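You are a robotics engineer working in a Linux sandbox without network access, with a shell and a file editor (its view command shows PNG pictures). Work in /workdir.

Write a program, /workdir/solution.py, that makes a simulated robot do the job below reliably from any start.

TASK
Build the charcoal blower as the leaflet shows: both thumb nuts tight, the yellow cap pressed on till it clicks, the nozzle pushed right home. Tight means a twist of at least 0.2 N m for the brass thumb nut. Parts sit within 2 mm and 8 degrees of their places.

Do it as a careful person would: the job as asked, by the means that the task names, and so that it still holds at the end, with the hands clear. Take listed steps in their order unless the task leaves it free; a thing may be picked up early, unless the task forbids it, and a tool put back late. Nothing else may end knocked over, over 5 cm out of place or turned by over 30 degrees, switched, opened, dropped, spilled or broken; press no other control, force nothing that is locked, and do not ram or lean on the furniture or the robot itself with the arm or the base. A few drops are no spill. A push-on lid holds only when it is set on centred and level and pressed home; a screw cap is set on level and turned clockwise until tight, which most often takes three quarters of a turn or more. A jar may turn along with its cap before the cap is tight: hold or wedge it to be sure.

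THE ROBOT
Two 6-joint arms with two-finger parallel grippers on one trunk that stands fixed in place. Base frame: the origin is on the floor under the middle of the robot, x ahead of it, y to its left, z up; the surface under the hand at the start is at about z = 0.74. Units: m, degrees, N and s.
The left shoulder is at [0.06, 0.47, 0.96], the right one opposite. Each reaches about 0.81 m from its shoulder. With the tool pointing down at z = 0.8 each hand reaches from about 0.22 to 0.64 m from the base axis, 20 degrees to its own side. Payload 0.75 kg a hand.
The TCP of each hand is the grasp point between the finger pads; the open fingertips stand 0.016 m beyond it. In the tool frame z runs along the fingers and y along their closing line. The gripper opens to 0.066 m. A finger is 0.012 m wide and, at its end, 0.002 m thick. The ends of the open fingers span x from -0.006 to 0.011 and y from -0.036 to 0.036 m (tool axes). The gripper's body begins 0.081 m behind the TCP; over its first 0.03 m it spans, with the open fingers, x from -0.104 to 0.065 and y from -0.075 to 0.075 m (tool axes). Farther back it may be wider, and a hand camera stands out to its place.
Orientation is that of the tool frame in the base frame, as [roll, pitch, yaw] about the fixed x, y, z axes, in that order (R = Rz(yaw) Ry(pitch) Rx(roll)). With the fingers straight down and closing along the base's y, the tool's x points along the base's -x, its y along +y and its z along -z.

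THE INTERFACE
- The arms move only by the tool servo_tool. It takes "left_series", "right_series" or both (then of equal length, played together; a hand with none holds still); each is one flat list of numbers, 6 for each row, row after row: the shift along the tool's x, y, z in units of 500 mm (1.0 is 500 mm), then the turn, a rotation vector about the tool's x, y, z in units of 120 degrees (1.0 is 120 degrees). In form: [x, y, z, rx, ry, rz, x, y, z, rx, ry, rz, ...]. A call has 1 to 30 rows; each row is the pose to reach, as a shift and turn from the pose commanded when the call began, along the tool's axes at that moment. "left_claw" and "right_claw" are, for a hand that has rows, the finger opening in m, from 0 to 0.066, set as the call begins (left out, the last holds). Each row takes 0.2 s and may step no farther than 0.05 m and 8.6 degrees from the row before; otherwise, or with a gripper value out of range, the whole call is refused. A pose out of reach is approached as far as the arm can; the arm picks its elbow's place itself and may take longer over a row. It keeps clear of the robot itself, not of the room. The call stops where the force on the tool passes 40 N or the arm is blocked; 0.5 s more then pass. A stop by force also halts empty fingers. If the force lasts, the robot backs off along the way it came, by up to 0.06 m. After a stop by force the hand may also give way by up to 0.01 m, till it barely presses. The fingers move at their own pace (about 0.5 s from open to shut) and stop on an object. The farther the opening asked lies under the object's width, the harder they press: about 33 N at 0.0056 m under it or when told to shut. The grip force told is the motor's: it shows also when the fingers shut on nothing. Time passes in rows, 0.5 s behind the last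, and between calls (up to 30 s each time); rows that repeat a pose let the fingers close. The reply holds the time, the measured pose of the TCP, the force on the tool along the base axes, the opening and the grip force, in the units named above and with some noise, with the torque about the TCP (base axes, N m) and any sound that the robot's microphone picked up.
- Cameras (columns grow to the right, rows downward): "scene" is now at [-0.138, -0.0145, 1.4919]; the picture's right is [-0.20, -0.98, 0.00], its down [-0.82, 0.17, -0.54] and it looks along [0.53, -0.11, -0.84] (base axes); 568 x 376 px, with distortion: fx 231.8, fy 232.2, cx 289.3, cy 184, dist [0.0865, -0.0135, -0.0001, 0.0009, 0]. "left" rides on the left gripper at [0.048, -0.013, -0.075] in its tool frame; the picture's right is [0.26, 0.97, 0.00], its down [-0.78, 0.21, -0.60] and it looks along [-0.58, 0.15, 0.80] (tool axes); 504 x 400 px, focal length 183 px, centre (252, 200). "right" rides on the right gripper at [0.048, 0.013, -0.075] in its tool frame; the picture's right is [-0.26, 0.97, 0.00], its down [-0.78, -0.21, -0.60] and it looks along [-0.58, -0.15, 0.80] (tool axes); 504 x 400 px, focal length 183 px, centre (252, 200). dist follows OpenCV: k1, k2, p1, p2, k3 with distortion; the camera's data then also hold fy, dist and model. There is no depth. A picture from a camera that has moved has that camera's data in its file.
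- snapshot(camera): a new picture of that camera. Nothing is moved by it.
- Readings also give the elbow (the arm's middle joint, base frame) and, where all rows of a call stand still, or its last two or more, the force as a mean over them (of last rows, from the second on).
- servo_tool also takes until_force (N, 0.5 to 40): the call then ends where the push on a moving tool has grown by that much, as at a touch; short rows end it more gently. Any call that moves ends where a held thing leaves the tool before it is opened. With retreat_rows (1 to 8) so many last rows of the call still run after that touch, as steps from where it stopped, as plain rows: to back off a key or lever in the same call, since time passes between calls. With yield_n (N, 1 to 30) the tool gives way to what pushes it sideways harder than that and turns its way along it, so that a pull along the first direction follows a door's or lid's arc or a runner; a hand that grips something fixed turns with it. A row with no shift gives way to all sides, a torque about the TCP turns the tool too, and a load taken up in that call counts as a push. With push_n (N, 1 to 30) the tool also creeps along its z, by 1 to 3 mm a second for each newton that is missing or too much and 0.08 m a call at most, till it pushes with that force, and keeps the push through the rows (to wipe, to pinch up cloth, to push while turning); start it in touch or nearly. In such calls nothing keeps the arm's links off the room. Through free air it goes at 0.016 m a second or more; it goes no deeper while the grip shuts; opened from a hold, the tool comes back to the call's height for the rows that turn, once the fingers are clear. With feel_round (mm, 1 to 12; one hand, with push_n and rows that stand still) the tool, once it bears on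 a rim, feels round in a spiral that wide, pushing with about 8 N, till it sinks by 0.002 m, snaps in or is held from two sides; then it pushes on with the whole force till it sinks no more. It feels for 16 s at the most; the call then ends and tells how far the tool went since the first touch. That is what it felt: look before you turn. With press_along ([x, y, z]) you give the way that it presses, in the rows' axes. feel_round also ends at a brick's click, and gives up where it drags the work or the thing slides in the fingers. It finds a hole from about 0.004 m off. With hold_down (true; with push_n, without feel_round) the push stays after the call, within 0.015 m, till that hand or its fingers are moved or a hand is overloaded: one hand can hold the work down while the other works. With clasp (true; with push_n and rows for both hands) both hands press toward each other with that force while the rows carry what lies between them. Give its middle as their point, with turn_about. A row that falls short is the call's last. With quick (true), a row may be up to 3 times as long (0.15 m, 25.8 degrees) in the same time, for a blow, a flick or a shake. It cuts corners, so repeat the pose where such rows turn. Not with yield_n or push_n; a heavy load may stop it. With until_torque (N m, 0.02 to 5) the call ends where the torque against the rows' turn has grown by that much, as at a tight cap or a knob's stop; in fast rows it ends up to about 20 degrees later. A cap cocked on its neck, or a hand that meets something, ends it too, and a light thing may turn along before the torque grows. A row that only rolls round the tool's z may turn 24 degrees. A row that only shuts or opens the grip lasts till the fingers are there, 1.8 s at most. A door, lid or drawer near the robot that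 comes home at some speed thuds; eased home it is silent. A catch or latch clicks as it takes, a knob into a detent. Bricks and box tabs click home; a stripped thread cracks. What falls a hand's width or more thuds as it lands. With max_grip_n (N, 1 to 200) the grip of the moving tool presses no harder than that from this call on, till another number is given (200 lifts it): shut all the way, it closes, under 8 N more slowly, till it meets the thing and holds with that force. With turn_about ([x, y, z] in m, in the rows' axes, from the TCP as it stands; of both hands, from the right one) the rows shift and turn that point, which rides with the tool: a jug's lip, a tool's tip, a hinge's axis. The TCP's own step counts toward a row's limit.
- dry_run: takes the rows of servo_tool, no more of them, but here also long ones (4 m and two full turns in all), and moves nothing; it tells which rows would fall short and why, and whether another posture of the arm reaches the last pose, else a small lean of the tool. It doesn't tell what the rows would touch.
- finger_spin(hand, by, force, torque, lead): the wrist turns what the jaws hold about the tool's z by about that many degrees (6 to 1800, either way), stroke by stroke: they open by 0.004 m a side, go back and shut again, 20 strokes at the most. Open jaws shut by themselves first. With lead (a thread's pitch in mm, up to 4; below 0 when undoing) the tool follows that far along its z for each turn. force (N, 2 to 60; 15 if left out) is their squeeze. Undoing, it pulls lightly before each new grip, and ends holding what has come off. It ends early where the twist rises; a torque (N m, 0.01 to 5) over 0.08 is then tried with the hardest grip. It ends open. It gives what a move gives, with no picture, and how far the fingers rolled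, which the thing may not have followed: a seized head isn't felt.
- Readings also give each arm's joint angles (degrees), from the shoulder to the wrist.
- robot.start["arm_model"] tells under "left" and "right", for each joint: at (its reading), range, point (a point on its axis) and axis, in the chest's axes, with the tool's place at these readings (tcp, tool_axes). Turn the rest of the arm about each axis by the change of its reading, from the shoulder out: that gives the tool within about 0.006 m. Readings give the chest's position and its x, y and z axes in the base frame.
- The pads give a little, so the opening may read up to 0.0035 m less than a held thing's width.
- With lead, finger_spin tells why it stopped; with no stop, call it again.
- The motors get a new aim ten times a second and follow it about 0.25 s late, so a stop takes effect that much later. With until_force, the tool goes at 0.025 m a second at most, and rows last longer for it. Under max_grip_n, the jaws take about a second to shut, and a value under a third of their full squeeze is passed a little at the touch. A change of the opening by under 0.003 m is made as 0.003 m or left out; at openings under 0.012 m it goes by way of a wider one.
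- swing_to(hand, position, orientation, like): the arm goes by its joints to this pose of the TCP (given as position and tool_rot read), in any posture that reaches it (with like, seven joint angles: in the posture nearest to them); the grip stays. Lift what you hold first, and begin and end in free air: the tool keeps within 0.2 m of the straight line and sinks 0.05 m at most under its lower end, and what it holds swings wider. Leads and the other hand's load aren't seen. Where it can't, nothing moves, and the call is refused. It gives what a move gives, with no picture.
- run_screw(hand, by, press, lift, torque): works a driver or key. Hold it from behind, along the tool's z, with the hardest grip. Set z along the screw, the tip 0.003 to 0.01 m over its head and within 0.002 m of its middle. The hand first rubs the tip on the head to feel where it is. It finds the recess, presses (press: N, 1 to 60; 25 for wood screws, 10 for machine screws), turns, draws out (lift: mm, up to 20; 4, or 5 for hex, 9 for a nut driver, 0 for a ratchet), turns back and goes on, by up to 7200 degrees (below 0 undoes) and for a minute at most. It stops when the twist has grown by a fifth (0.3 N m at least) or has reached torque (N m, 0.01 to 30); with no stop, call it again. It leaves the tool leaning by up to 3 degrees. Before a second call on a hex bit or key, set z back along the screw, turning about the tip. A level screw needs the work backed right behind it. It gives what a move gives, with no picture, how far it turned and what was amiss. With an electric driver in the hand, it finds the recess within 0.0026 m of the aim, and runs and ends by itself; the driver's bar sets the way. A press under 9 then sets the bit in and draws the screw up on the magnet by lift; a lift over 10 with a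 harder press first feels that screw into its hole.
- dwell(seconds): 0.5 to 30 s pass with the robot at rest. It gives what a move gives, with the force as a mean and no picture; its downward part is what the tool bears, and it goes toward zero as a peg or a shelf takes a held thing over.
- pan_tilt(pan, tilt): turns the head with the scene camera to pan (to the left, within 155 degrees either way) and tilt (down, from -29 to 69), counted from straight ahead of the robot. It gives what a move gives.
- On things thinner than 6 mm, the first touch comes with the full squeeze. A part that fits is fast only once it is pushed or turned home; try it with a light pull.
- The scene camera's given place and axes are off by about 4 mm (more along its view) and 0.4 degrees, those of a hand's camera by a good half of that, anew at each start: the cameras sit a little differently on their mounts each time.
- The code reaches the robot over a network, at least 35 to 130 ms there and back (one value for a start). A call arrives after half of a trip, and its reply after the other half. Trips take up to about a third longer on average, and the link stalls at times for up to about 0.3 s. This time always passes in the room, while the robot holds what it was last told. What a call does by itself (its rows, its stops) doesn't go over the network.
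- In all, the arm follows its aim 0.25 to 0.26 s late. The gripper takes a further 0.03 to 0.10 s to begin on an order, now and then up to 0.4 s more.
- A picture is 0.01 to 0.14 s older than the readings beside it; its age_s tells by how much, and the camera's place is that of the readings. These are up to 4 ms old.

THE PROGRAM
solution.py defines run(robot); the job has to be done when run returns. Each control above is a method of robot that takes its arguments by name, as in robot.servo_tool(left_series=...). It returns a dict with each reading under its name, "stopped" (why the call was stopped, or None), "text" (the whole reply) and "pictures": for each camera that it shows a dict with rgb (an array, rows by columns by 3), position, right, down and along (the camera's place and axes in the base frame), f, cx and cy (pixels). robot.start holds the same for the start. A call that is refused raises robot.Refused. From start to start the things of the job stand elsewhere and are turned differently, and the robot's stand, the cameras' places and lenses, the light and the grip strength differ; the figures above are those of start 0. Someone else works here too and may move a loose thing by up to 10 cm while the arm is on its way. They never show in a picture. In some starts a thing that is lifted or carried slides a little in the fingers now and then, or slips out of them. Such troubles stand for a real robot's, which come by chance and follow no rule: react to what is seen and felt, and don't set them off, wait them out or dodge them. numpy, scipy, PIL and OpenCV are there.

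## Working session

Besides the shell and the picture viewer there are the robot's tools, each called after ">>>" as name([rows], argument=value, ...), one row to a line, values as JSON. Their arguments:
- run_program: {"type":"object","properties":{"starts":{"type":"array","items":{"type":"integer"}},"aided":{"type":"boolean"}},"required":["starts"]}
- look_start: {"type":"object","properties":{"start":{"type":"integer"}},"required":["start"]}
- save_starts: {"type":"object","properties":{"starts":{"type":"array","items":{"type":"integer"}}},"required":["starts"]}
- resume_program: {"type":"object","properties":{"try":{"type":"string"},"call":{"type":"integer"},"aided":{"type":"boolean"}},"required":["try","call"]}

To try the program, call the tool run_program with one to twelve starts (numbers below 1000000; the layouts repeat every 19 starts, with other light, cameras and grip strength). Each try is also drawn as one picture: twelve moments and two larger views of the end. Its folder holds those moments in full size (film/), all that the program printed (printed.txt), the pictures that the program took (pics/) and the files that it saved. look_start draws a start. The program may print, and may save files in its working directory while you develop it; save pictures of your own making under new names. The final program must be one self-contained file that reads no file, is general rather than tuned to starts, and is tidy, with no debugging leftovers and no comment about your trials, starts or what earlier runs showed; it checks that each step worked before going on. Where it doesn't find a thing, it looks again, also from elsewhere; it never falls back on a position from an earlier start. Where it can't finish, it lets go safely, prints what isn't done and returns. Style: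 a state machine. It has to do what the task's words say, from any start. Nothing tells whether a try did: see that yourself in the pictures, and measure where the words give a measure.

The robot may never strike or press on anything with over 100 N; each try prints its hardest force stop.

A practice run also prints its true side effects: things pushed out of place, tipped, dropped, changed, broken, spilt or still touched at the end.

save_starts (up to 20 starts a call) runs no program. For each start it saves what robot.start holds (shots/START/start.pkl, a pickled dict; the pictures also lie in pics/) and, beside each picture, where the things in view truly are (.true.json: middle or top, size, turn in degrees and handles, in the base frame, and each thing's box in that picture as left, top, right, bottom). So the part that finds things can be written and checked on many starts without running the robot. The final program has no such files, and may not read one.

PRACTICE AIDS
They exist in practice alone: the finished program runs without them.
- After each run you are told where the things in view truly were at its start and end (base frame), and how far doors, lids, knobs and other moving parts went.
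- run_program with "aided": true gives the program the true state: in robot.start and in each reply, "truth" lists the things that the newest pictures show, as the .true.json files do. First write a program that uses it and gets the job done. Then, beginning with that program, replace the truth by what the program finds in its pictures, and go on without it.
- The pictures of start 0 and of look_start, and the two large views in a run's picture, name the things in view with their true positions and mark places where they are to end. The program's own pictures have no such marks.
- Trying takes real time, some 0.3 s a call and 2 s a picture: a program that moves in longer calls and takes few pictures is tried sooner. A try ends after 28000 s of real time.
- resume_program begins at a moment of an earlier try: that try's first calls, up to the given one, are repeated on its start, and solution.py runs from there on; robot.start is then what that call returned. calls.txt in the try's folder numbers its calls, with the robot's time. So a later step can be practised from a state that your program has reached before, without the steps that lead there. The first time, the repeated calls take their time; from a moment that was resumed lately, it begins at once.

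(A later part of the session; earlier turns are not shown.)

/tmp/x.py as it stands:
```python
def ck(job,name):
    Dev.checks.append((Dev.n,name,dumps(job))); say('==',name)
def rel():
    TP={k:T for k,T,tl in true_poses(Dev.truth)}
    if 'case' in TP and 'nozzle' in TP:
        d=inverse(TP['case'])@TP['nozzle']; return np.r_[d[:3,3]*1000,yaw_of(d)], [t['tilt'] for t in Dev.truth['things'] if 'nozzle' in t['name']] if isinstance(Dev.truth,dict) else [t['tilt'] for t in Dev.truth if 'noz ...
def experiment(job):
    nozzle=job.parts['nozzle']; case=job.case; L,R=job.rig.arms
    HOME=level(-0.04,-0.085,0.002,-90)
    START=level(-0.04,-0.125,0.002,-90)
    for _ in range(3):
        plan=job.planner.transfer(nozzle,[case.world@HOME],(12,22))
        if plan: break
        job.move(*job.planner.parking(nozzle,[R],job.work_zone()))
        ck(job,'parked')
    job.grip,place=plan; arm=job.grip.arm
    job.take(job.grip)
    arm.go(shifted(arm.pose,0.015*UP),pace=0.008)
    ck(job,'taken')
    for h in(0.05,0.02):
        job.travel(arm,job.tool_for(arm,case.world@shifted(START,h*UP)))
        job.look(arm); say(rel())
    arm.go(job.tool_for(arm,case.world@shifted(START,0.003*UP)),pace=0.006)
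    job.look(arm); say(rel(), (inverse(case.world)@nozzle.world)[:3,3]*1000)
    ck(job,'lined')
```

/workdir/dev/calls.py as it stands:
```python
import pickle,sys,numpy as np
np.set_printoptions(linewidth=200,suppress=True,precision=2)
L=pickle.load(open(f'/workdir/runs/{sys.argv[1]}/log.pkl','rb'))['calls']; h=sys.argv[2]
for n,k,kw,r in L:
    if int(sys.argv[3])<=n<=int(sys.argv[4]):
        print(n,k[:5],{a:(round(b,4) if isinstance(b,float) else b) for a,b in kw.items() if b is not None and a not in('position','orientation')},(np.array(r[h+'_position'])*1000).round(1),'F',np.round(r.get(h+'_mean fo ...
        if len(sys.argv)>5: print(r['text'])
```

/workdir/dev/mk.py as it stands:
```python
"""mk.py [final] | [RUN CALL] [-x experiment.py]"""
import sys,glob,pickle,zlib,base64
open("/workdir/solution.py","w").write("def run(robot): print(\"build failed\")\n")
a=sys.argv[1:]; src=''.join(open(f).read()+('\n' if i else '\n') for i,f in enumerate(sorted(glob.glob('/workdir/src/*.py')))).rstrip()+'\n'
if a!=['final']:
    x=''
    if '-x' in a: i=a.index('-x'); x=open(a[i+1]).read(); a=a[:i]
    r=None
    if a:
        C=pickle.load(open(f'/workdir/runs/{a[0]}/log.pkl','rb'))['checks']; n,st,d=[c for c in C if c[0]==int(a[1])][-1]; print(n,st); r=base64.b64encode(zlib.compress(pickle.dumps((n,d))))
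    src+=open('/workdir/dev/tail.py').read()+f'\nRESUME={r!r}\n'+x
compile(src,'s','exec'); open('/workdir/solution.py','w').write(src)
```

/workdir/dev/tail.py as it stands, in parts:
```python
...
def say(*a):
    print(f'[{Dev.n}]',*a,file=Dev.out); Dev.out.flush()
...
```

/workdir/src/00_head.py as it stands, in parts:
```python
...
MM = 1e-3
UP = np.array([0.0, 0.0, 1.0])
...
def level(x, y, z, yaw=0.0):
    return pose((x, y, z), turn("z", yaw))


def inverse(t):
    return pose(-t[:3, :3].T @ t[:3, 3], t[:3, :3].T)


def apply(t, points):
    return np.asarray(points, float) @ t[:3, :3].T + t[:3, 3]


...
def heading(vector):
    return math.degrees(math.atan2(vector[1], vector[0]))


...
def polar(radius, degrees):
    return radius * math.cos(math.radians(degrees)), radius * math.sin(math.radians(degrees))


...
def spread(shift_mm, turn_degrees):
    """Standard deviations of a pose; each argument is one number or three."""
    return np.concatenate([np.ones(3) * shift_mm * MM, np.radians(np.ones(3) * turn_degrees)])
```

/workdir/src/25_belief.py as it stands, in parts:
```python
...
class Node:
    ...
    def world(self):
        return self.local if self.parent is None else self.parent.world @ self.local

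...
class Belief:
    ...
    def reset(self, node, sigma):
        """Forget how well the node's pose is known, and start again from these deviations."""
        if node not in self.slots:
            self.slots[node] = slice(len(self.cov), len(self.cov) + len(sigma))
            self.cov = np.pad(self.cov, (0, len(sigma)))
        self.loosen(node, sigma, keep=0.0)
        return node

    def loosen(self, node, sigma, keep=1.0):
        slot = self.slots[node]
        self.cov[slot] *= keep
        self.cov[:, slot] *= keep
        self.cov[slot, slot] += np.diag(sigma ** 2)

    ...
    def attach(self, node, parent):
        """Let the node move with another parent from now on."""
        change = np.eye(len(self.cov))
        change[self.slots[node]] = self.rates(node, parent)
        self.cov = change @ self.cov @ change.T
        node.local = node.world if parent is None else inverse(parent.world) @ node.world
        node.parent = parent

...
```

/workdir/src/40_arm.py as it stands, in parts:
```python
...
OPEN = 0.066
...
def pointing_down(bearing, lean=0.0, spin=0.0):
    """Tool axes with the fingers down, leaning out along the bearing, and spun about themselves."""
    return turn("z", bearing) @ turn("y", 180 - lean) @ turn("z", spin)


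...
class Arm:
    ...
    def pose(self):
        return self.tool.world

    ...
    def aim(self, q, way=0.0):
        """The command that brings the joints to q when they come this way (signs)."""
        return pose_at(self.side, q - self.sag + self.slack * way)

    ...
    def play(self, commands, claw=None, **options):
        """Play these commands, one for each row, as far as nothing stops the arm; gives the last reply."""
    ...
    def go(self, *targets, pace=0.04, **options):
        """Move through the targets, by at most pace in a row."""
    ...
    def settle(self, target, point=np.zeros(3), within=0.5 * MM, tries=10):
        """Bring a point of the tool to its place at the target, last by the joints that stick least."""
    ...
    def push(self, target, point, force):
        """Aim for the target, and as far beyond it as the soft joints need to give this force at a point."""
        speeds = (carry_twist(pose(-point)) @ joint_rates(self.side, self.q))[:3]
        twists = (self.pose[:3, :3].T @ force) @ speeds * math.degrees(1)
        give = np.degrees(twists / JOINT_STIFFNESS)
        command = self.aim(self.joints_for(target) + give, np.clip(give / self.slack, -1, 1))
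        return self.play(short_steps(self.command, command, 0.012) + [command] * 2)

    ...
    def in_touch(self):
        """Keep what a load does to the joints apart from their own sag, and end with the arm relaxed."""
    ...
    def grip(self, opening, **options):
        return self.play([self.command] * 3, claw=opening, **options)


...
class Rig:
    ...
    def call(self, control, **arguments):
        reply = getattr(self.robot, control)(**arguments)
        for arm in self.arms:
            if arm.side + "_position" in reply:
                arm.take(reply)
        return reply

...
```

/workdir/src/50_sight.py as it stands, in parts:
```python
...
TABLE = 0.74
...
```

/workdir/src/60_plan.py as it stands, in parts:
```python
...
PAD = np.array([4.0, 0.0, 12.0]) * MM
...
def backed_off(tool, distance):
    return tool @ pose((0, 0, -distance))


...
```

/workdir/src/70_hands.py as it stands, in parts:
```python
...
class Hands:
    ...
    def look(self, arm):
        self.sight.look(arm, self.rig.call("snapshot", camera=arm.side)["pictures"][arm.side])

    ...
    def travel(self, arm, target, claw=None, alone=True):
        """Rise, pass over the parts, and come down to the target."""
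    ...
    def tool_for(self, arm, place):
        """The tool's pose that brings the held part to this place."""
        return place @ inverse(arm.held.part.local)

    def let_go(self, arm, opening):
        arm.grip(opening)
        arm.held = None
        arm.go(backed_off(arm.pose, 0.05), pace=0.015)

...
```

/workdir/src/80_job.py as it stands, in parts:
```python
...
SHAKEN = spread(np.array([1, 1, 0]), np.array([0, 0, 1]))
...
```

View /workdir/viz/a.png

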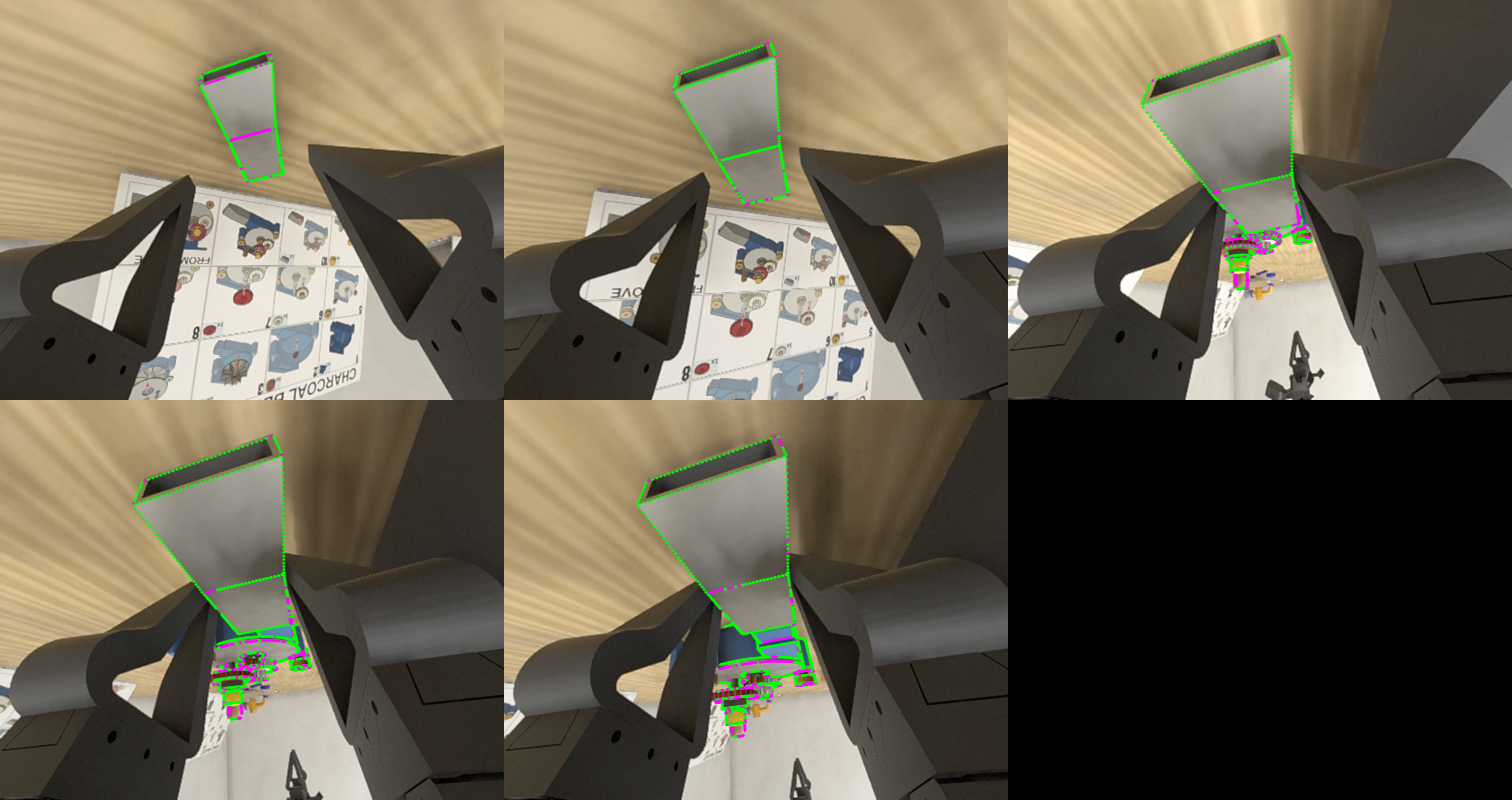

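```bash
cd /workdir && python3 - <<'E'
s=open('/tmp/x.py').read(); open('/tmp/head.py','w').write(s[:s.index('def experiment')])
E
cat /tmp/head.py > /tmp/x.py; cat >> /tmp/x.py <<'E'
def experiment(job):
    nozzle=job.parts['nozzle']; case=job.case; L,R=job.rig.arms; arm=R
    at=lambda y: job.tool_for(arm,case.world@level(-0.04,y*MM,0.002,-90))
    def show(tag):
        job.belief.loosen(nozzle,spread(0.5,0.5)); job.belief.loosen(case,SHAKEN)
        job.look(arm); say(tag,rel(), (inverse(case.world)@nozzle.world)[:3,3]*1000,arm.force)
    pt=nozzle.local[:3,3]
    arm.settle(at(-114),pt); show('a')
    arm.settle(at(-114),pt); show('b')
    ck(job,'front')
    for y in(-106,-100,-92,-85,-78,-70):
        arm.go(at(y),pace=0.002); show(y)
        if y==-100: ck(job,'in')
    ck(job,'x')
    way=case.world[:3,1]
    with arm.in_touch():
        for f in(3,6,9,12):
            y=(inverse(case.world)@nozzle.world)[1,3]*1000
            arm.push(at(y),PAD,way*f); show(f)
E
python3 dev/mk.py 024_start13 634 -x /tmp/x.py
```

```text
634 end
```

>>> resume_program(try="024_start13", call=634, aided=true)

```text
start 13: the program ran to its end; ended at 983 s after 35 calls; force stops 0; side effects: bl nozzle is still touched; picture: runs/025_start13/film.png
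truly, at the start (base frame, m): bronze bush middle [0.461, -0.238, 0.745], turned -63.0 degrees; fan wheel middle [0.39, 0.351, 0.761], turned -63.0 degrees; blower side plate middle [0.58, 0.332, 0.765], turned 83.0 degrees; cream double gear middle [0.463, 0.098, 0.75], turned 178.0 degrees; red crank gear middle [0.466, -0.165, 0.75], turned 110.0 degrees; blower crank middle [0.586, -0.276, 0.761], turned 98.0 degrees; blower nozzle middle [0.594, -0.125, 0.757], turned -141.0 degrees; brass thumb nut middle [0.434, 0.182, 0.747], turned -58.0 degrees; brass thumb nut middle [0.492, 0.223, 0.747], turned -24.0 degrees; yellow crank cap middle [0.377, -0.045, 0.747], turned 175.0 degrees; blue blower case middle [0.587, 0.055, 0.77], turned -90.0 degrees
truly, at the end (base frame, m): fan wheel middle [0.307, 0.034, 0.779], turned -113.0 degrees; blower side plate middle [0.3, 0.03, 0.808], turned -102.0 degrees; cream double gear middle [0.314, 0.069, 0.798], turned 160.0 degrees; red crank gear middle [0.342, 0.043, 0.811], turned 149.0 degrees; blower crank middle [0.355, 0.065, 0.829], turned 59.0 degrees; blower nozzle middle [0.241, -0.084, 0.77], turned -99.0 degrees; brass thumb nut middle [0.259, 0.088, 0.792], turned -148.0 degrees; brass thumb nut middle [0.329, -0.033, 0.797], turned -122.0 degrees; yellow crank cap middle [0.342, 0.044, 0.829], turned -166.0 degrees; blue blower case middle [0.308, 0.008, 0.774], turned -103.0 degrees; blue faucet lever middle [0.478, 0.602, 0.746], turned -140.0 degrees; blue gland nut middle [0.46, 0.69, 0.748], turned -90.0 degrees; brass spindle middle [0.57, 0.61, 0.766], turned -90.0 degrees; black seat ring middle [0.55, 0.68, 0.745], turned -90.0 degrees
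```

```bash
cd /workdir && grep -v look runs/025_start13/out.txt
```

```text
[644]   settle failed 10 [-0.82  0.98  0.57] [0.2  0.37 0.27] [ 51.  20. 133.  58.  16. -90.]
[645] a (array([ -41.48, -112.58,    2.  ,  -89.  ]), [1], array([300.2 , -11.57,  -5.  ])) [ -40.52 -113.26    2.8 ] [0.9 2.1 0.4]
[648] b (array([ -41.39, -113.57,    2.  ,  -89.  ]), [0], array([300.2 , -11.57,  -5.  ])) [ -40.2  -113.94    2.54] [ 0.9 -0.3 -0.6]
[648] == front
[650] -106 (array([ -39.33, -105.42,    2.  ,  -90.  ]), [0], array([300.2 , -11.57,  -5.  ])) [ -38.66 -106.59    2.61] [-1.6 -3.4  2.4]
[652] -100 (array([-39.85, -99.45,   2.  , -90.  ]), [0], array([300.2 , -11.57,  -5.  ])) [-39.37 -99.97   2.78] [-1.8 -2.8  1.6]
[652] == in
[654] -92 (array([-39.55, -91.39,   2.  , -90.  ]), [0], array([300.2 , -11.57,  -5.  ])) [-39.36 -91.49   2.26] [-2.6 -3.8  2.1]
[656] -85 (array([-40.08, -85.41,   2.  , -90.  ]), [0], array([300.2 , -11.57,  -5.  ])) [-39.3  -85.07   2.06] [-3.1 -4.7  2.4]
[658] -78 (array([-40.08, -85.41,   2.  , -90.  ]), [0], array([300.2 , -10.57,  -5.  ])) [-39.26 -84.75   1.79] [ -6.2 -16.5  12.5]
[660] -70 (array([-40.34, -85.42,   1.  , -90.  ]), [1], array([303.65,  -2.51,  -6.  ])) [-39.21 -78.66   0.94] [ -6.3 -17.2  11.6]
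[660] == x
[662] 3 (array([-40.62, -85.46,   1.  , -90.  ]), [1], array([305.09,  -1.46,  -7.  ])) [-39.07 -79.46   1.68] [-0.9 -9.8  1. ]
[664] 6 (array([-42.07, -85.7 ,   4.  , -88.  ]), [1], array([303.43,   4.66, -10.  ])) [-47.67 -73.53   2.95] [-1.8 -5.6 -8.2]
[666] 9 (array([-41.11, -86.57,   8.  , -86.  ]), [2], array([305.33,  16.7 , -12.  ])) [-49.88 -60.22  10.33] [-4.  -9.2 -6.5]
[668] 12 (array([-41.43, -86.8 ,  10.  , -86.  ]), [3], array([307.78,  33.71, -13.  ])) [-50.9  -41.74  13.54] [-3.2 -8.8 -5.9]
```

```bash
cd /workdir && cat /tmp/head.py > /tmp/x.py; cat >> /tmp/x.py <<'E'
def experiment(job):
    nozzle=job.parts['nozzle']; case=job.case; L,R=job.rig.arms; arm=R
    C=case.world.copy(); N=nozzle.local.copy()
    at=lambda y: C@level(-0.04,y*MM,0.002,-90)@inverse(N)
    def show(tag):
        job.rig.call('snapshot',camera='right'); say(tag,rel(), (inverse(C)@arm.pose@N)[:3,3]*1000,arm.force)
    for y in(-90,-87,-85,-84,-90,-100,-90,-85,-82,-80,-90,-100,-90,-85,-78,-74,-85,-95,-105):
        arm.play([arm.aim(arm.q)]*0+[arm.command]) if 0 else None
        arm.go(at(y),pace=0.002); show(y)
E
python3 dev/mk.py 025_start13 652 -x /tmp/x.py
```

```text
652 in
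```

>>> resume_program(try="025_start13", call=652, aided=true)

```text
start 13: the program ran to its end; ended at 995 s after 38 calls; force stops 0; side effects: bl nozzle is still touched; picture: runs/026_start13/film.png
truly, at the start (base frame, m): bronze bush middle [0.461, -0.238, 0.745], turned -63.0 degrees; fan wheel middle [0.39, 0.351, 0.761], turned -63.0 degrees; blower side plate middle [0.58, 0.332, 0.765], turned 83.0 degrees; cream double gear middle [0.463, 0.098, 0.75], turned 178.0 degrees; red crank gear middle [0.466, -0.165, 0.75], turned 110.0 degrees; blower crank middle [0.586, -0.276, 0.761], turned 98.0 degrees; blower nozzle middle [0.594, -0.125, 0.757], turned -141.0 degrees; brass thumb nut middle [0.434, 0.182, 0.747], turned -58.0 degrees; brass thumb nut middle [0.492, 0.223, 0.747], turned -24.0 degrees; yellow crank cap middle [0.377, -0.045, 0.747], turned 175.0 degrees; blue blower case middle [0.587, 0.055, 0.77], turned -90.0 degrees
truly, at the end (base frame, m): fan wheel middle [0.302, -0.005, 0.776], turned -106.0 degrees; blower side plate middle [0.296, -0.011, 0.805], turned -96.0 degrees; cream double gear middle [0.306, 0.03, 0.797], turned 165.0 degrees; red crank gear middle [0.336, 0.006, 0.809], turned 155.0 degrees; blower crank middle [0.347, 0.029, 0.829], turned 65.0 degrees; blower nozzle middle [0.251, -0.155, 0.765], turned -96.0 degrees; brass thumb nut middle [0.249, 0.043, 0.791], turned -141.0 degrees; brass thumb nut middle [0.332, -0.07, 0.791], turned -116.0 degrees; yellow crank cap middle [0.336, 0.006, 0.828], turned -160.0 degrees; blue blower case middle [0.307, -0.03, 0.77], turned -97.0 degrees; blue faucet lever middle [0.478, 0.602, 0.746], turned -140.0 degrees; blue gland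 nut middle [0.46, 0.69, 0.748], turned -90.0 degrees; brass spindle middle [0.57, 0.61, 0.766], turned -90.0 degrees; black seat ring middle [0.55, 0.68, 0.745], turned -90.0 degrees
```

```bash
cd /workdir && grep -v look runs/026_start13/out.txt; python3 dev/calls.py 026_start13 right 659 659 t; grep -c . runs/026_start13/calls.txt
```

```text
[654] -90 (array([-39.64, -90.39,   2.  , -90.  ]), [0], array([300.2 , -11.57,  -5.  ])) [-39.19 -91.     2.2 ] [-1.2 -2.9 -0.2]
[656] -87 (array([-40.84, -85.42,   2.  , -89.  ]), [0], array([300.2 , -11.57,  -5.  ])) [-39.63 -86.34   2.34] [-1.2 -1.9  2.5]
[658] -85 (array([-40.16, -84.42,   2.  , -90.  ]), [0], array([300.2 , -11.57,  -5.  ])) [-39.7  -85.42   2.19] [-1.5 -3.3  0.3]
[660] -84 (array([-40.16, -84.42,   2.  , -90.  ]), [0], array([300.2 , -11.57,  -5.  ])) [-39.18 -85.57   2.08] [-1.8 -2.9  0. ]
[662] -90 (array([-40.81, -88.49,   2.  , -90.  ]), [1], array([300.2 , -11.57,  -5.  ])) [-40.02 -88.55   2.82] [ 2.6  6.3 -8. ]
[664] -100 (array([-40.85, -99.53,   3.  , -90.  ]), [0], array([300.2 , -11.57,  -5.  ])) [-39.92 -99.97   3.2 ] [ 2.2  4.1 -8.1]
[666] -90 (array([-39.73, -89.4 ,   2.  , -90.  ]), [0], array([300.2 , -11.57,  -5.  ])) [-39.25 -90.22   2.03] [-2.  -4.9  3.5]
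[668] -85 (array([-40.16, -84.42,   2.  , -90.  ]), [0], array([300.2 , -11.57,  -5.  ])) [-39.57 -85.55   2.  ] [-3.  -4.8  3.5]
[670] -82 (array([-40.08, -85.41,   2.  , -90.  ]), [0], array([300.2 , -10.57,  -5.  ])) [-39.83 -85.23   1.67] [ -4.5 -12.7  11.4]
[672] -80 (array([-40.08, -85.41,   1.  , -90.  ]), [1], array([300.2 , -10.57,  -5.  ])) [-39.85 -84.36   1.17] [ -7.5 -18.4  16.4]
[674] -90 (array([-39.99, -86.41,   2.  , -90.  ]), [1], array([300.2 , -10.57,  -5.  ])) [-39.9  -86.23   2.32] [ 3.2  5.9 -8.3]
[676] -100 (array([-41.62, -99.54,   3.  , -89.  ]), [0], array([300.2 , -10.57,  -5.  ])) [-40.16 -98.93   2.85] [ 2.4  4.7 -8.2]
[678] -90 (array([-41.66, -87.5 ,   2.  , -89.  ]), [0], array([300.2 , -10.57,  -5.  ])) [-40.01 -87.28   1.76] [-1.6 -4.9  3.7]
[680] -85 (array([-41.16, -84.5 ,   3.  , -90.  ]), [0], array([300.2 , -10.57,  -5.  ])) [-40.01 -84.55   2.66] [-1.8 -5.1  0.7]
[682] -78 (array([-41.16, -84.5 ,   2.  , -90.  ]), [0], array([300.2 , -10.57,  -5.  ])) [-39.87 -84.05   0.93] [ -6.  -17.   13.9]
[684] -74 (array([-40.27, -86.34,   1.  , -89.  ]), [1], array([304.09,  -4.46,  -7.  ])) [-40.04 -77.67   0.02] [ -5.9 -14.8  12.6]
[686] -85 (array([-40.53, -92.41,   2.  , -89.  ]), [1], array([304.09,  -4.46,  -7.  ])) [-40.19 -82.94   1.78] [ 1.3  7.3 -6.5]
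[688] -95 (array([ -41.07, -102.48,    3.  ,  -88.  ]), [1], array([304.09,  -4.46,  -7.  ])) [-40.85 -93.42   2.34] [ 3.6  5.4 -7.6]
[690] -105 (array([ -35.12, -111.9 ,    7.  ,  -89.  ]), [1], array([304.09,  -4.46,  -7.  ])) [ -35.34 -102.8     7.09] [ 1.8  3.3 -4.1]
659 servo {} [ 253.7 -135.8  771.3] F [-1.8 -2.9  0. ] M [ 0.03 -0.05  0.03] gap 34.0 23 
clock: 967.9
left_position: [0.3483, 0.4679, 0.9693]
left_tool_rot: [-177.9, 3.7, -179.5]
left_ft_force: [-1.1, 0.2, -0.1]
left_moment: [-0.02, 0.02, 0.0]
left_finger_gap: 0.0367
left_gripper_force: 0.1
left_joint angles: [-1.1, -12.8, 0.0, 121.7, 2.3, 67.5, -1.5]
left_elbow: [0.0519, 0.47, 1.2659]
right_position: [0.2537, -0.1358, 0.7713]
right_tool_rot: [179.9, 22.1, -94.3]
right_ft_force: [-1.8, -2.9, 0.0]
right_moment: [0.03, -0.05, 0.03]
right_finger_gap: 0.034
right_gripper_force: 23.1
right_joint angles: [54.0, 22.2, 0.0, 127.4, 45.9, 16.1, -74.5]
right_elbow: [0.159, -0.3339, 1.2151]
right joints allow a turn about the tool's z of: [210.0, -100.0]
chest position: [0.0001, -0.0, 0.96]
chest axes: [[1.0, 0.0, 0.0], [0.0, 1.0, 0.0], [0.0, 0.0, 1.0]]
head pan, tilt: [-3.4, 61.7]
690
```

```bash
cd /workdir && cat /tmp/head.py > /tmp/x.py; cat >> /tmp/x.py <<'E'
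def experiment(job):
    nozzle=job.parts['nozzle']; case=job.case; L,R=job.rig.arms; arm=R
    C=case.world.copy(); N=nozzle.local.copy()
    at=lambda y: C@level(-0.04,y*MM,0.002,-90)@inverse(N)
    def show(tag):
        job.rig.call('snapshot',camera='right'); say(tag,rel(), (inverse(C)@arm.pose@N)[:3,3]*1000,arm.force,L.force)
    TIP=np.array([4.3,0,14.6])*MM
    spot=apply(case.world,np.array([-38,15,42.8])*MM)
    T=pose(spot,pointing_down(heading(spot-L.shoulder),25))@pose(-TIP)
    job.travel(L,backed_off(T,0.06),claw=OPEN,alone=False); job.look(L)
    L.grip(0.0)
    L.go(backed_off(T,0.012),pace=0.012); job.look(L)
    L.settle(backed_off(T,0.003),TIP,within=1.5*MM)
    C=case.world.copy(); N=nozzle.local.copy()
    arm.go(at(-85),pace=0.002); show('home')
    for f in(5,12,20,27,33):
        L.push(T,TIP,-UP*f); say(f,L.force,(apply(L.pose,TIP)-spot)*1000)
    ck(job,'held')
    way=C[:3,1]
    with arm.in_touch():
        for f in(4,8,12,16,20,24,28,32):
            arm.push(at(-85),PAD,way*f); show(f)
    show('relaxed')
    for y in(-90,-100):
        arm.go(at(y),pace=0.002); show(y)
E
python3 dev/mk.py 025_start13 652 -x /tmp/x.py
```

```text
652 in
```

>>> resume_program(try="025_start13", call=652, aided=true)

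```text
start 13: the program ran to its end; ended at 1007 s after 41 calls; force stops 1, the hardest at 41 N; side effects: bl nozzle is still touched; picture: runs/027_start13/film.png
truly, at the start (base frame, m): bronze bush middle [0.461, -0.238, 0.745], turned -63.0 degrees; fan wheel middle [0.39, 0.351, 0.761], turned -63.0 degrees; blower side plate middle [0.58, 0.332, 0.765], turned 83.0 degrees; cream double gear middle [0.463, 0.098, 0.75], turned 178.0 degrees; red crank gear middle [0.466, -0.165, 0.75], turned 110.0 degrees; blower crank middle [0.586, -0.276, 0.761], turned 98.0 degrees; blower nozzle middle [0.594, -0.125, 0.757], turned -141.0 degrees; brass thumb nut middle [0.434, 0.182, 0.747], turned -58.0 degrees; brass thumb nut middle [0.492, 0.223, 0.747], turned -24.0 degrees; yellow crank cap middle [0.377, -0.045, 0.747], turned 175.0 degrees; blue blower case middle [0.587, 0.055, 0.77], turned -90.0 degrees
truly, at the end (base frame, m): fan wheel middle [0.299, -0.011, 0.776], turned -104.0 degrees; blower side plate middle [0.293, -0.018, 0.805], turned -93.0 degrees; cream double gear middle [0.301, 0.023, 0.797], turned 168.0 degrees; red crank gear middle [0.332, 0.001, 0.809], turned 158.0 degrees; blower crank middle [0.343, 0.024, 0.829], turned 67.0 degrees; blower nozzle middle [0.249, -0.154, 0.763], turned -96.0 degrees; brass thumb nut middle [0.243, 0.034, 0.791], turned -138.0 degrees; brass thumb nut middle [0.332, -0.075, 0.791], turned -113.0 degrees; yellow crank cap middle [0.332, 0.001, 0.828], turned -157.0 degrees; blue blower case middle [0.305, -0.036, 0.77], turned -94.0 degrees
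```

```bash
cd /workdir && cat runs/027_start13/out.txt
```

```text
[654]  look 0 l | case:-4,-1,1,1d plate:-3,-2,1,0d fan:-3,-1,-0,2d red g:-3,-1,1,3d,t1 cream:-4,-1,1,-5d nut:-4,-2,0 cap:-3,-1,0
[657]  look 1 l | case:-4,-1,1,1d plate:-3,-2,1,0d cream:-4,-1,1,-5d nut:-4,-2,0
[666] home (array([-40.16, -84.42,   2.  , -90.  ]), [0], array([300.2 , -11.57,  -5.  ])) [-39.12 -85.37   2.01] [-2.4 -4.3  1.5] [ 2.3 -0.8  7.1]
[667] 5 [ 0.2  3.  15.4] [0.18 0.5  3.76]
[668] 12 [ 2.2  0.8 18.1] [-0.04  0.4   3.74]
[669] 20 [ 4.3 -3.8 23.2] [-0.33  0.1   3.47]
[670] 27 [ 4.3 -4.4 23.9] [-0.57  0.27  3.48]
[671] 33 [ 4.2 -4.4 23.7] [-0.6   0.41  3.38]
[671] == held
[673] 4 (array([-40.08, -85.41,   2.  , -90.  ]), [0], array([300.2 , -10.57,  -5.  ])) [-39.43 -84.67   2.01] [ 2.  -9.2  1.5] [ 4.6 -3.2 26.9]
[675] 8 (array([-40.08, -85.41,   2.  , -90.  ]), [0], array([300.2 , -10.57,  -5.  ])) [-39.72 -84.18   2.27] [  2.5 -12.   -4.6] [ 3.8 -2.  28.8]
[677] 12 (array([-41.16, -84.5 ,   2.  , -90.  ]), [1], array([299.2 ,  -9.57,  -5.  ])) [-40.64 -82.54   3.01] [  1.6 -16.9  -5.2] [ 3.4  0.5 31.2]
[679] 16 (array([-41.44, -84.53,   2.  , -90.  ]), [1], array([299.65,  -9.51,  -6.  ])) [-42.48 -80.35   3.61] [  2.7 -19.4  -6.8] [ 2.2  1.7 34.8]
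[681] 20 (array([-41.44, -84.53,   2.  , -90.  ]), [1], array([298.65,  -8.51,  -6.  ])) [-42.75 -79.45   3.76] [  2.2 -21.3 -11.3] [ 2.6  3.7 37.8]
[682] servo_tool stops so far: 1, the hardest at 41 N stopped in row 3 (left hand): the force on the tool passed its limit at 41 N (the readings are from after the stop); the commanded pose is now the measured one
[683] 24 (array([-40.68, -85.41,   2.  , -89.  ]), [1], array([298.54,  -7.41,  -8.  ])) [-46.24 -76.15   4.91] [-0.1  2.4 -1.8] [-0.5  0.6  0.6]
[685] 28 (array([-41.24, -86.05,   7.  , -87.  ]), [2], array([295.23,   5.71, -14.  ])) [-61.97 -57.88  11.01] [ -0.9  -8.4 -13.9] [-0.9  3.6  4.4]
[687] 32 (array([-41.13, -87.12,   8.  , -86.  ]), [2], array([295.67,   7.7 , -15.  ])) [-62.94 -55.05  12.7 ] [ -2.2 -11.4 -15.6] [-0.7  5.   8.6]
[689] relaxed (array([-41.44, -86.26,   8.  , -88.  ]), [2], array([295.23,   7.71, -14.  ])) [-62.3  -55.03  12.76] [ 0.8  3.2 -9.2] [-1.3  1.6  1.4]
[691] -90 (array([-41.  , -89.68,   2.  , -92.  ]), [4], array([300.76, -10.64,  -4.  ])) [-38.63 -86.02   6.73] [ 1.8  6.1 -9.1] [-1.   1.   1.8]
[693] -100 (array([ -40.1 , -102.65,    3.  ,  -92.  ]), [4], array([300.76, -10.64,  -4.  ])) [-37.29 -98.96   7.42] [ 1.7  4.7 -4.5] [-1.2  1.3  1.3]
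[693] done real 68 sim 1007 looks 2
```

```bash
cd /workdir && cat /tmp/head.py > /tmp/x.py; cat >> /tmp/x.py <<'E'
def experiment(job):
    nozzle=job.parts['nozzle']; case=job.case; L,R=job.rig.arms; arm=R
    C=case.world.copy(); N=nozzle.local.copy()
    at=lambda y: C@level(-0.04,y*MM,0.002,-90)@inverse(N)
    def show(tag):
        job.rig.call('snapshot',camera='right'); say(tag,rel(), (inverse(C)@arm.pose@N)[:3,3]*1000,arm.force,L.force)
    arm.go(at(-86),pace=0.002); show('home')
    with arm.in_touch():
        arm.push(at(-85),PAD,C[:3,1]*6); show('home')
    job.belief.attach(nozzle,case); job.belief.reset(nozzle,spread(1.5,2)); job.let_go(arm,0.05); job.look(arm); show('left')
    ck(job,'released')
    for bearing,lean,h in((85,0,0.03),(55,0,0.02),(100,0,0.03),(10,0,0.03)):
        for back in (-0.045,):
            spot=apply(case.world,(-0.04,-0.085,0.1+h))
            T=pose(spot+(*polar(-back,bearing),0),pointing_down(bearing,lean))
            job.travel(arm,T,claw=OPEN); job.look(arm); say((inverse(case.world)@nozzle.world)[:3,3]*1000,rel())
E
python3 dev/mk.py 025_start13 652 -x /tmp/x.py
```

```text
652 in
```

>>> resume_program(try="025_start13", call=652, aided=true)

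```text
start 13: the program ran to its end; ended at 984 s after 17 calls; force stops 0; side effects: none; picture: runs/028_start13/film.png
truly, at the start (base frame, m): bronze bush middle [0.461, -0.238, 0.745], turned -63.0 degrees; fan wheel middle [0.39, 0.351, 0.761], turned -63.0 degrees; blower side plate middle [0.58, 0.332, 0.765], turned 83.0 degrees; cream double gear middle [0.463, 0.098, 0.75], turned 178.0 degrees; red crank gear middle [0.466, -0.165, 0.75], turned 110.0 degrees; blower crank middle [0.586, -0.276, 0.761], turned 98.0 degrees; blower nozzle middle [0.594, -0.125, 0.757], turned -141.0 degrees; brass thumb nut middle [0.434, 0.182, 0.747], turned -58.0 degrees; brass thumb nut middle [0.492, 0.223, 0.747], turned -24.0 degrees; yellow crank cap middle [0.377, -0.045, 0.747], turned 175.0 degrees; blue blower case middle [0.587, 0.055, 0.77], turned -90.0 degrees
truly, at the end (base frame, m): fan wheel middle [0.299, -0.008, 0.776], turned -106.0 degrees; blower side plate middle [0.292, -0.014, 0.805], turned -96.0 degrees; cream double gear middle [0.302, 0.026, 0.797], turned 166.0 degrees; red crank gear middle [0.333, 0.003, 0.809], turned 155.0 degrees; blower crank middle [0.344, 0.025, 0.829], turned 65.0 degrees; blower nozzle middle [0.244, -0.132, 0.758], turned -97.0 degrees; brass thumb nut middle [0.245, 0.04, 0.791], turned -141.0 degrees; brass thumb nut middle [0.329, -0.073, 0.791], turned -116.0 degrees; yellow crank cap middle [0.333, 0.003, 0.828], turned -160.0 degrees; blue blower case middle [0.303, -0.033, 0.77], turned -97.0 degrees; blue faucet lever middle [0.478, 0.602, 0.746], turned -140.0 degrees; blue gland nut middle [0.46, 0.69, 0.748], turned -90.0 degrees; brass spindle middle [0.57, 0.61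, 0.766], turned -90.0 degrees; black seat ring middle [0.55, 0.68, 0.745], turned -90.0 degrees
```

```bash
cd /workdir && cat runs/028_start13/out.txt; python3 dev/show.py 028_start13 0 1 2 3 4 f=nozzle r=80 w=500 d=0
```

```text
[654] home (array([-40.08, -85.41,   2.  , -90.  ]), [0], array([300.2 , -11.57,  -5.  ])) [-39.02 -85.99   2.17] [-2.2 -3.6  1.4] [-0.6  0.4  0.7]
[656] home (array([-40.39, -85.34,   3.  , -89.  ]), [0], array([300.09,  -7.46,  -7.  ])) [-43.08 -80.65   4.12] [-0.9 -5.4 -7.4] [ 1.   0.3 -0.3]
[660]  look 0 r | nozzl:-2,-2,5,1d,t3
[661] left (array([-40.5 , -86.45,  -1.  , -90.  ]), [3], array([300.09,  -7.46,  -7.  ])) [-39.86 -99.04  55.84] [ 1.3  3.4 -4.4] [ 0.9 -0.1  0.1]
[661] == released
[663]  look 1 r | case:-4,-3,1,1d plate:-3,-3,1,0d fan:-3,-2,-0,1d crank:-4,-3,2,3d,t1 red g:-3,-3,1,4d,t1 cream:-3,-2,1,-6d nut:-3,-3,0 other:-3,-3,0 cap:-3,-3,0
[663] [-40.27 -84.73   3.91] (array([-40.5 , -86.45,  -1.  , -90.  ]), [3], array([300.09,  -7.46,  -7.  ]))
[665]  look 2 r | case:-4,-3,1,1d plate:-3,-3,1,0d fan:-3,-2,-0,1d crank:-4,-2,2,3d,t1 red g:-3,-3,1,4d,t1 cream:-3,-2,1,-6d other:-3,-3,0 cap:-3,-2,0
[665] [-40.24 -84.7    3.98] (array([-40.5 , -86.45,  -1.  , -90.  ]), [3], array([300.09,  -7.46,  -7.  ]))
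[667]  look 3 r | case:-4,-3,1,1d plate:-3,-3,1,0d fan:-3,-2,-0,1d red g:-3,-3,1,4d,t1 cream:-3,-2,1,-6d nut:-3,-3,0 other:-3,-3,0
[667] [-40.24 -84.72   4.03] (array([-40.5 , -86.45,  -1.  , -90.  ]), [3], array([300.09,  -7.46,  -7.  ]))
[669]  look 4 r | case:-4,-3,1,1d plate:-3,-3,1,0d fan:-3,-2,-0,1d red g:-3,-3,1,4d,t1 cream:-3,-2,1,-6d other:-3,-3,0
[669] [-40.3  -84.73   4.14] (array([-40.5 , -86.45,  -1.  , -90.  ]), [3], array([300.09,  -7.46,  -7.  ]))
[669] done real 17 sim 984 looks 5
0 nozzle:s0.89,c0.99,h1.00,u3.6
1 case:s0.80,c0.23,h0.90,u0.7 plate:s0.81,c0.87,h0.83,u0.7 fan:s0.45,c0.90,h0.75,u0.2 crank:s0.39,c0.66,h0.65,u0.7 red gear:s0.38,c0.75,h0.44,u0.4 cream gear:s0.37,c0.90,h0.83,u0.2 nut:s0.78,c0.95,h0.99,u1.2 other nut:s0.86,c0.95,h0.99,u1.1 cap:s0.78,c0.99,h0.40,u0.9
2 case:s0.86,c0.22,h0.89,u0.8 plate:s0.83,c0.80,h0.84,u1.0 fan:s0.42,c0.88,h0.75,u0.3 crank:s0.45,c0.67,h0.78,u0.5 red gear:s0.39,c0.79,h0.83,u1.5 cream gear:s0.40,c0.83,h0.95,u0.7 other nut:s0.81,c0.98,h0.71,u0.6 cap:s0.86,c0.99,h1.00,u0.7
3 case:s0.82,c0.25,h0.89,u0.5 plate:s0.79,c0.91,h0.82,u0.9 fan:s0.43,c0.96,h0.73,u0.2 red gear:s0.44,c0.95,h0.30,u1.6 cream gear:s0.40,c1.00,h0.65,u0.3 nut:s0.81,c0.95,h0.98,u0.7 other nut:s0.85,c0.95,h1.00,u0.8
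4 case:s0.85,c0.21,h0.84,u0.6 plate:s0.84,c0.94,h0.78,u1.1 fan:s0.52,c0.96,h0.74,u0.7 red gear:s0.52,c0.93,h0.02,u1.1 cream gear:s0.37,c0.97,h0.70,u0.6 other nut:s0.80,c0.94,h1.00,u0.4
```

View /workdir/viz/a.png

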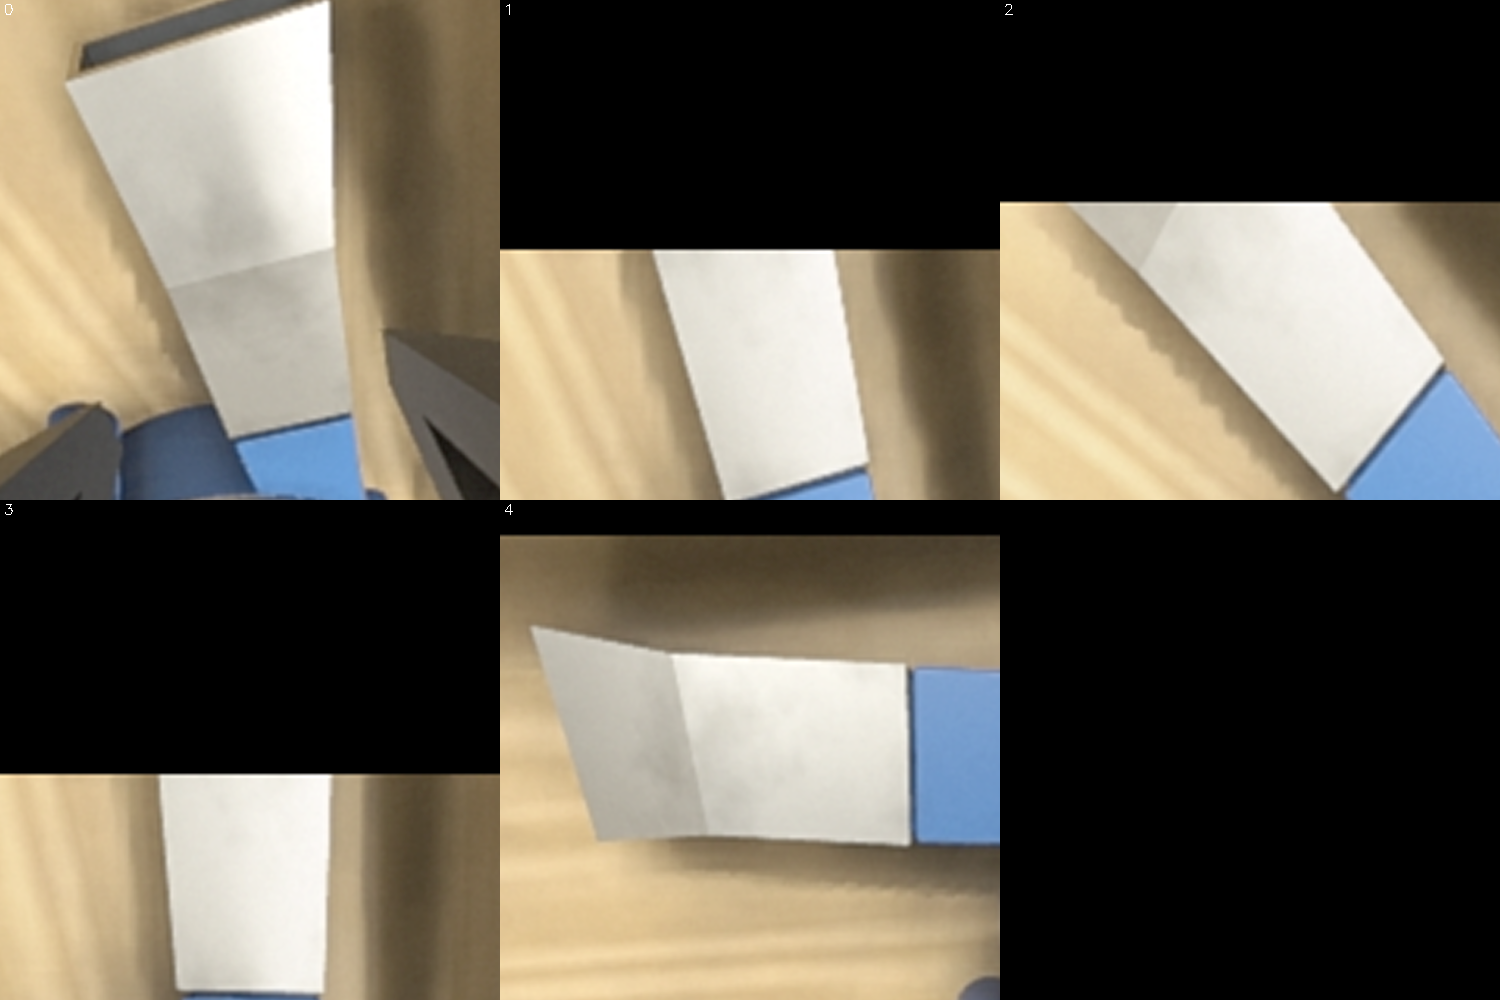

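```bash
cd /workdir && cat /tmp/head.py > /tmp/x.py; cat >> /tmp/x.py <<'E'
def experiment(job):
    nozzle=job.parts['nozzle']; case=job.case; L,R=job.rig.arms; arm=R
    HEEL=np.array([-0.3,0,14.6])*MM
    def show(tag):
        job.rig.call('snapshot',camera='right'); say(tag,rel(), (apply(inverse(C),apply(R.pose,HEEL))*1000).round(1),(apply(inverse(C),apply(L.pose,HEEL))*1000).round(1),R.force,L.force)
    TL=lambda y,z=0.022: case.world@pose((-0.041,y,z),pointing_down(-90,28))@pose(-HEEL)
    TR_=lambda y,z=0.008: case.world@pose((-0.040,y,z),pointing_down(90,20.1))@pose(-HEEL)
    job.travel(R,TR_(-0.185,0.04),claw=0.02,alone=False); job.look(R)
    R.go(TR_(-0.178),pace=0.01); job.look(R)
    job.travel(L,TL(0.075,0.08),claw=OPEN,alone=False); job.look(L)
    L.grip(0.0)
    L.go(TL(0.07),pace=0.012); job.look(L)
    L.settle(TL(0.06),HEEL,within=1.5*MM)
    C=case.world.copy(); way=C[:3,1]
    L.go(TL(0.05),pace=0.003); R.go(TR_(-0.173),pace=0.003); show('touch')
    ck(job,'both')
    tl,tr=TL(0.05),TR_(-0.173)
    for f in(4,8,12,16,20,24,28,31,34):
        L.push(tl,HEEL,-way*(f-2)); R.push(tr,HEEL,way*f); show(f)
    for f in(28,22,16,10,4,0):
        R.push(tr,HEEL,way*f); L.push(tl,HEEL,-way*f)
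    show('relaxed')
    R.go(TR_(-0.185),pace=0.004); show('off')
E
python3 dev/mk.py 028_start13 661 -x /tmp/x.py
```

```text
661 released
```

>>> resume_program(try="028_start13", call=661, aided=true)

```text
start 13: the program ran to its end; ended at 1034 s after 56 calls; force stops 3, the hardest at 49 N; side effects: none; picture: runs/029_start13/film.png
truly, at the start (base frame, m): bronze bush middle [0.461, -0.238, 0.745], turned -63.0 degrees; fan wheel middle [0.39, 0.351, 0.761], turned -63.0 degrees; blower side plate middle [0.58, 0.332, 0.765], turned 83.0 degrees; cream double gear middle [0.463, 0.098, 0.75], turned 178.0 degrees; red crank gear middle [0.466, -0.165, 0.75], turned 110.0 degrees; blower crank middle [0.586, -0.276, 0.761], turned 98.0 degrees; blower nozzle middle [0.594, -0.125, 0.757], turned -141.0 degrees; brass thumb nut middle [0.434, 0.182, 0.747], turned -58.0 degrees; brass thumb nut middle [0.492, 0.223, 0.747], turned -24.0 degrees; yellow crank cap middle [0.377, -0.045, 0.747], turned 175.0 degrees; blue blower case middle [0.587, 0.055, 0.77], turned -90.0 degrees
truly, at the end (base frame, m): fan wheel middle [0.281, -0.025, 0.776], turned -97.0 degrees; blower side plate middle [0.276, -0.033, 0.805], turned -87.0 degrees; cream double gear middle [0.279, 0.009, 0.797], turned 174.0 degrees; red crank gear middle [0.313, -0.009, 0.809], turned 166.0 degrees; blower crank middle [0.319, 0.016, 0.828], turned 76.0 degrees; blower nozzle middle [0.247, -0.157, 0.758], turned -90.0 degrees; brass thumb nut middle [0.22, 0.013, 0.791], turned -132.0 degrees; brass thumb nut middle [0.322, -0.085, 0.791], turned -106.0 degrees; yellow crank cap middle [0.313, -0.009, 0.828], turned -151.0 degrees; blue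 blower case middle [0.29, -0.05, 0.77], turned -87.0 degrees
```

```bash
cd /workdir && cat runs/029_start13/out.txt
```

```text
[663]  look 0 r | nozzl:-2,-2,5,1d,t3
[665]  look 1 r | nozzl:-2,-2,5,1d,t3
[667]  look 2 l | plate:-3,-3,1,0d crank:-4,-2,2,3d,t1 cream:-2,-2,1,-6d nut:-3,-2,0 cap:-3,-2,0
[670]  look 3 l | case:-4,-3,1,1d
[675] touch (array([-40.5 , -86.45,  -1.  , -90.  ]), [3], array([300.09,  -7.46,  -7.  ])) [ -39.  -175.3   18.9] [-41.2  50.7  21.5] [-1.5 -2.6  3.4] [-1.4  6.   2.6]
[675] == both
[678] 4 (array([-39.5 , -86.33,  -1.  , -90.  ]), [3], array([300.09,  -7.46,  -7.  ])) [ -38.7 -174.7   19. ] [-41.   50.5  21.6] [ -0.6 -10.9   3.1] [-0.9 10.9  1.9]
[681] 8 (array([-39.5 , -86.33,  -1.  , -90.  ]), [3], array([300.09,  -7.46,  -7.  ])) [ -38.9 -174.7   19. ] [-41.   49.8  21.7] [ -2.1 -19.5   4.3] [ 0.3 16.3 -1.9]
[684] 12 (array([-40.5 , -86.45,  -1.  , -90.  ]), [3], array([300.09,  -7.46,  -7.  ])) [ -39.4 -174.7   18.9] [-41.2  49.5  22.1] [ -0.5 -26.9   8.2] [ 3.2 21.6  0.7]
[687] 16 (array([-40.62, -85.46,  -1.  , -90.  ]), [2], array([300.09,  -8.46,  -7.  ])) [ -39.5 -174.8   18.9] [-41.1  49.3  22.5] [ -2.9 -30.9   7.5] [ 3.9 29.2  1.8]
[688] servo_tool stops so far: 1, the hardest at 49 N stopped in row 3 (left hand): the force on the tool passed its limit at 49 N (the readings are from after the stop); the commanded pose is now the measured one
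[690] 20 (array([-41.56, -85.63,  -1.  , -91.  ]), [3], array([299.65,  -7.51,  -6.  ])) [ -39.1 -175.3   19. ] [-41.1  50.8  21.8] [ 1.1 -5.9  1.8] [-0.4  1.7  0.7]
[693] 24 (array([-40.23, -86.41,  -1.  , -90.  ]), [3], array([297.65, -11.51,  -6.  ])) [ -38.5 -180.5   17.3] [-42.5  42.9  25.4] [  0.8 -21.2   7.5] [ 6.1 34.4 -3.2]
[694] servo_tool stops so far: 2, the hardest at 49 N stopped in row 3 (left hand): the force on the tool passed its limit at 43 N (the readings are from after the stop); the commanded pose is now the measured one
[696] 28 (array([-40.53, -85.61,  -1.  , -92.  ]), [3], array([297.2 , -12.57,  -5.  ])) [ -39.3 -181.    17.3] [-43.2  43.8  24.8] [ 1.3 -7.2  2.2] [-0.7  2.6  0.5]
[697] servo_tool stops so far: 3, the hardest at 49 N stopped in row 10 (left hand): the arm was blocked (hand on something outside); the commanded pose is now the measured one
[699] 31 (array([-39.99, -86.53,  -1.  , -91.  ]), [3], array([293.76, -15.64,  -4.  ])) [ -37.6 -187.4   16.2] [-48.9  37.8  26.5] [ 0.9 -6.7  1.9] [-1.7  2.5 -0.7]
[700] servo_tool stops so far: 4, the hardest at 49 N stopped in row 10 (left hand): the force on the tool passed its limit at 40 N (the readings are from after the stop); the commanded pose is now the measured one
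[702] 34 (array([-42.23, -85.01,  -1.  , -91.  ]), [3], array([288., -21.,   0.])) [ -33.9 -196.    14.5] [-57.6  29.6  28.9] [ 1.9 -5.5  0.8] [-1.3  2.6 -1.5]
[715] relaxed (array([-40.24, -85.66,  -1.  , -93.  ]), [3], array([282.7 , -25.35,   3.  ])) [ -33.9 -204.1   12.6] [-36.2  41.1  32.6] [-0.2 -2.8  1. ] [ 2.6 -3.4 -2.6]
[717] off (array([-40.24, -85.66,  -1.  , -93.  ]), [3], array([282.7 , -25.35,   3.  ])) [ -34.6 -219.2   12.6] [-36.4  41.2  32.6] [-0.7 -2.8  1.3] [ 2.4 -3.3 -0.8]
[717] done real 75 sim 1034 looks 4
```

```bash
cd /workdir
cat /tmp/head.py > /tmp/x.py; cat >> /tmp/x.py <<'E'
def experiment(job):
    L,R=job.rig.arms
    for i,(x,y,z,b,lean) in enumerate(((0.64,-0.05,0.10,25,25),(0.66,-0.06,0.07,15,35),(0.67,-0.08,0.07,0,35))):
        job.travel(R,pose((x,y,TABLE+z),pointing_down(b,lean)),claw=OPEN)
        p=job.rig.call('snapshot',camera='right')['pictures']['right']
        cv2.imwrite(f'leaf{i}.png',np.asarray(p['rgb'])[::-1,::-1,::-1]); say(R.pose[:3,3])
E
python3 dev/mk.py 028_start13 661 -x /tmp/x.py
```

```text
661 released
```

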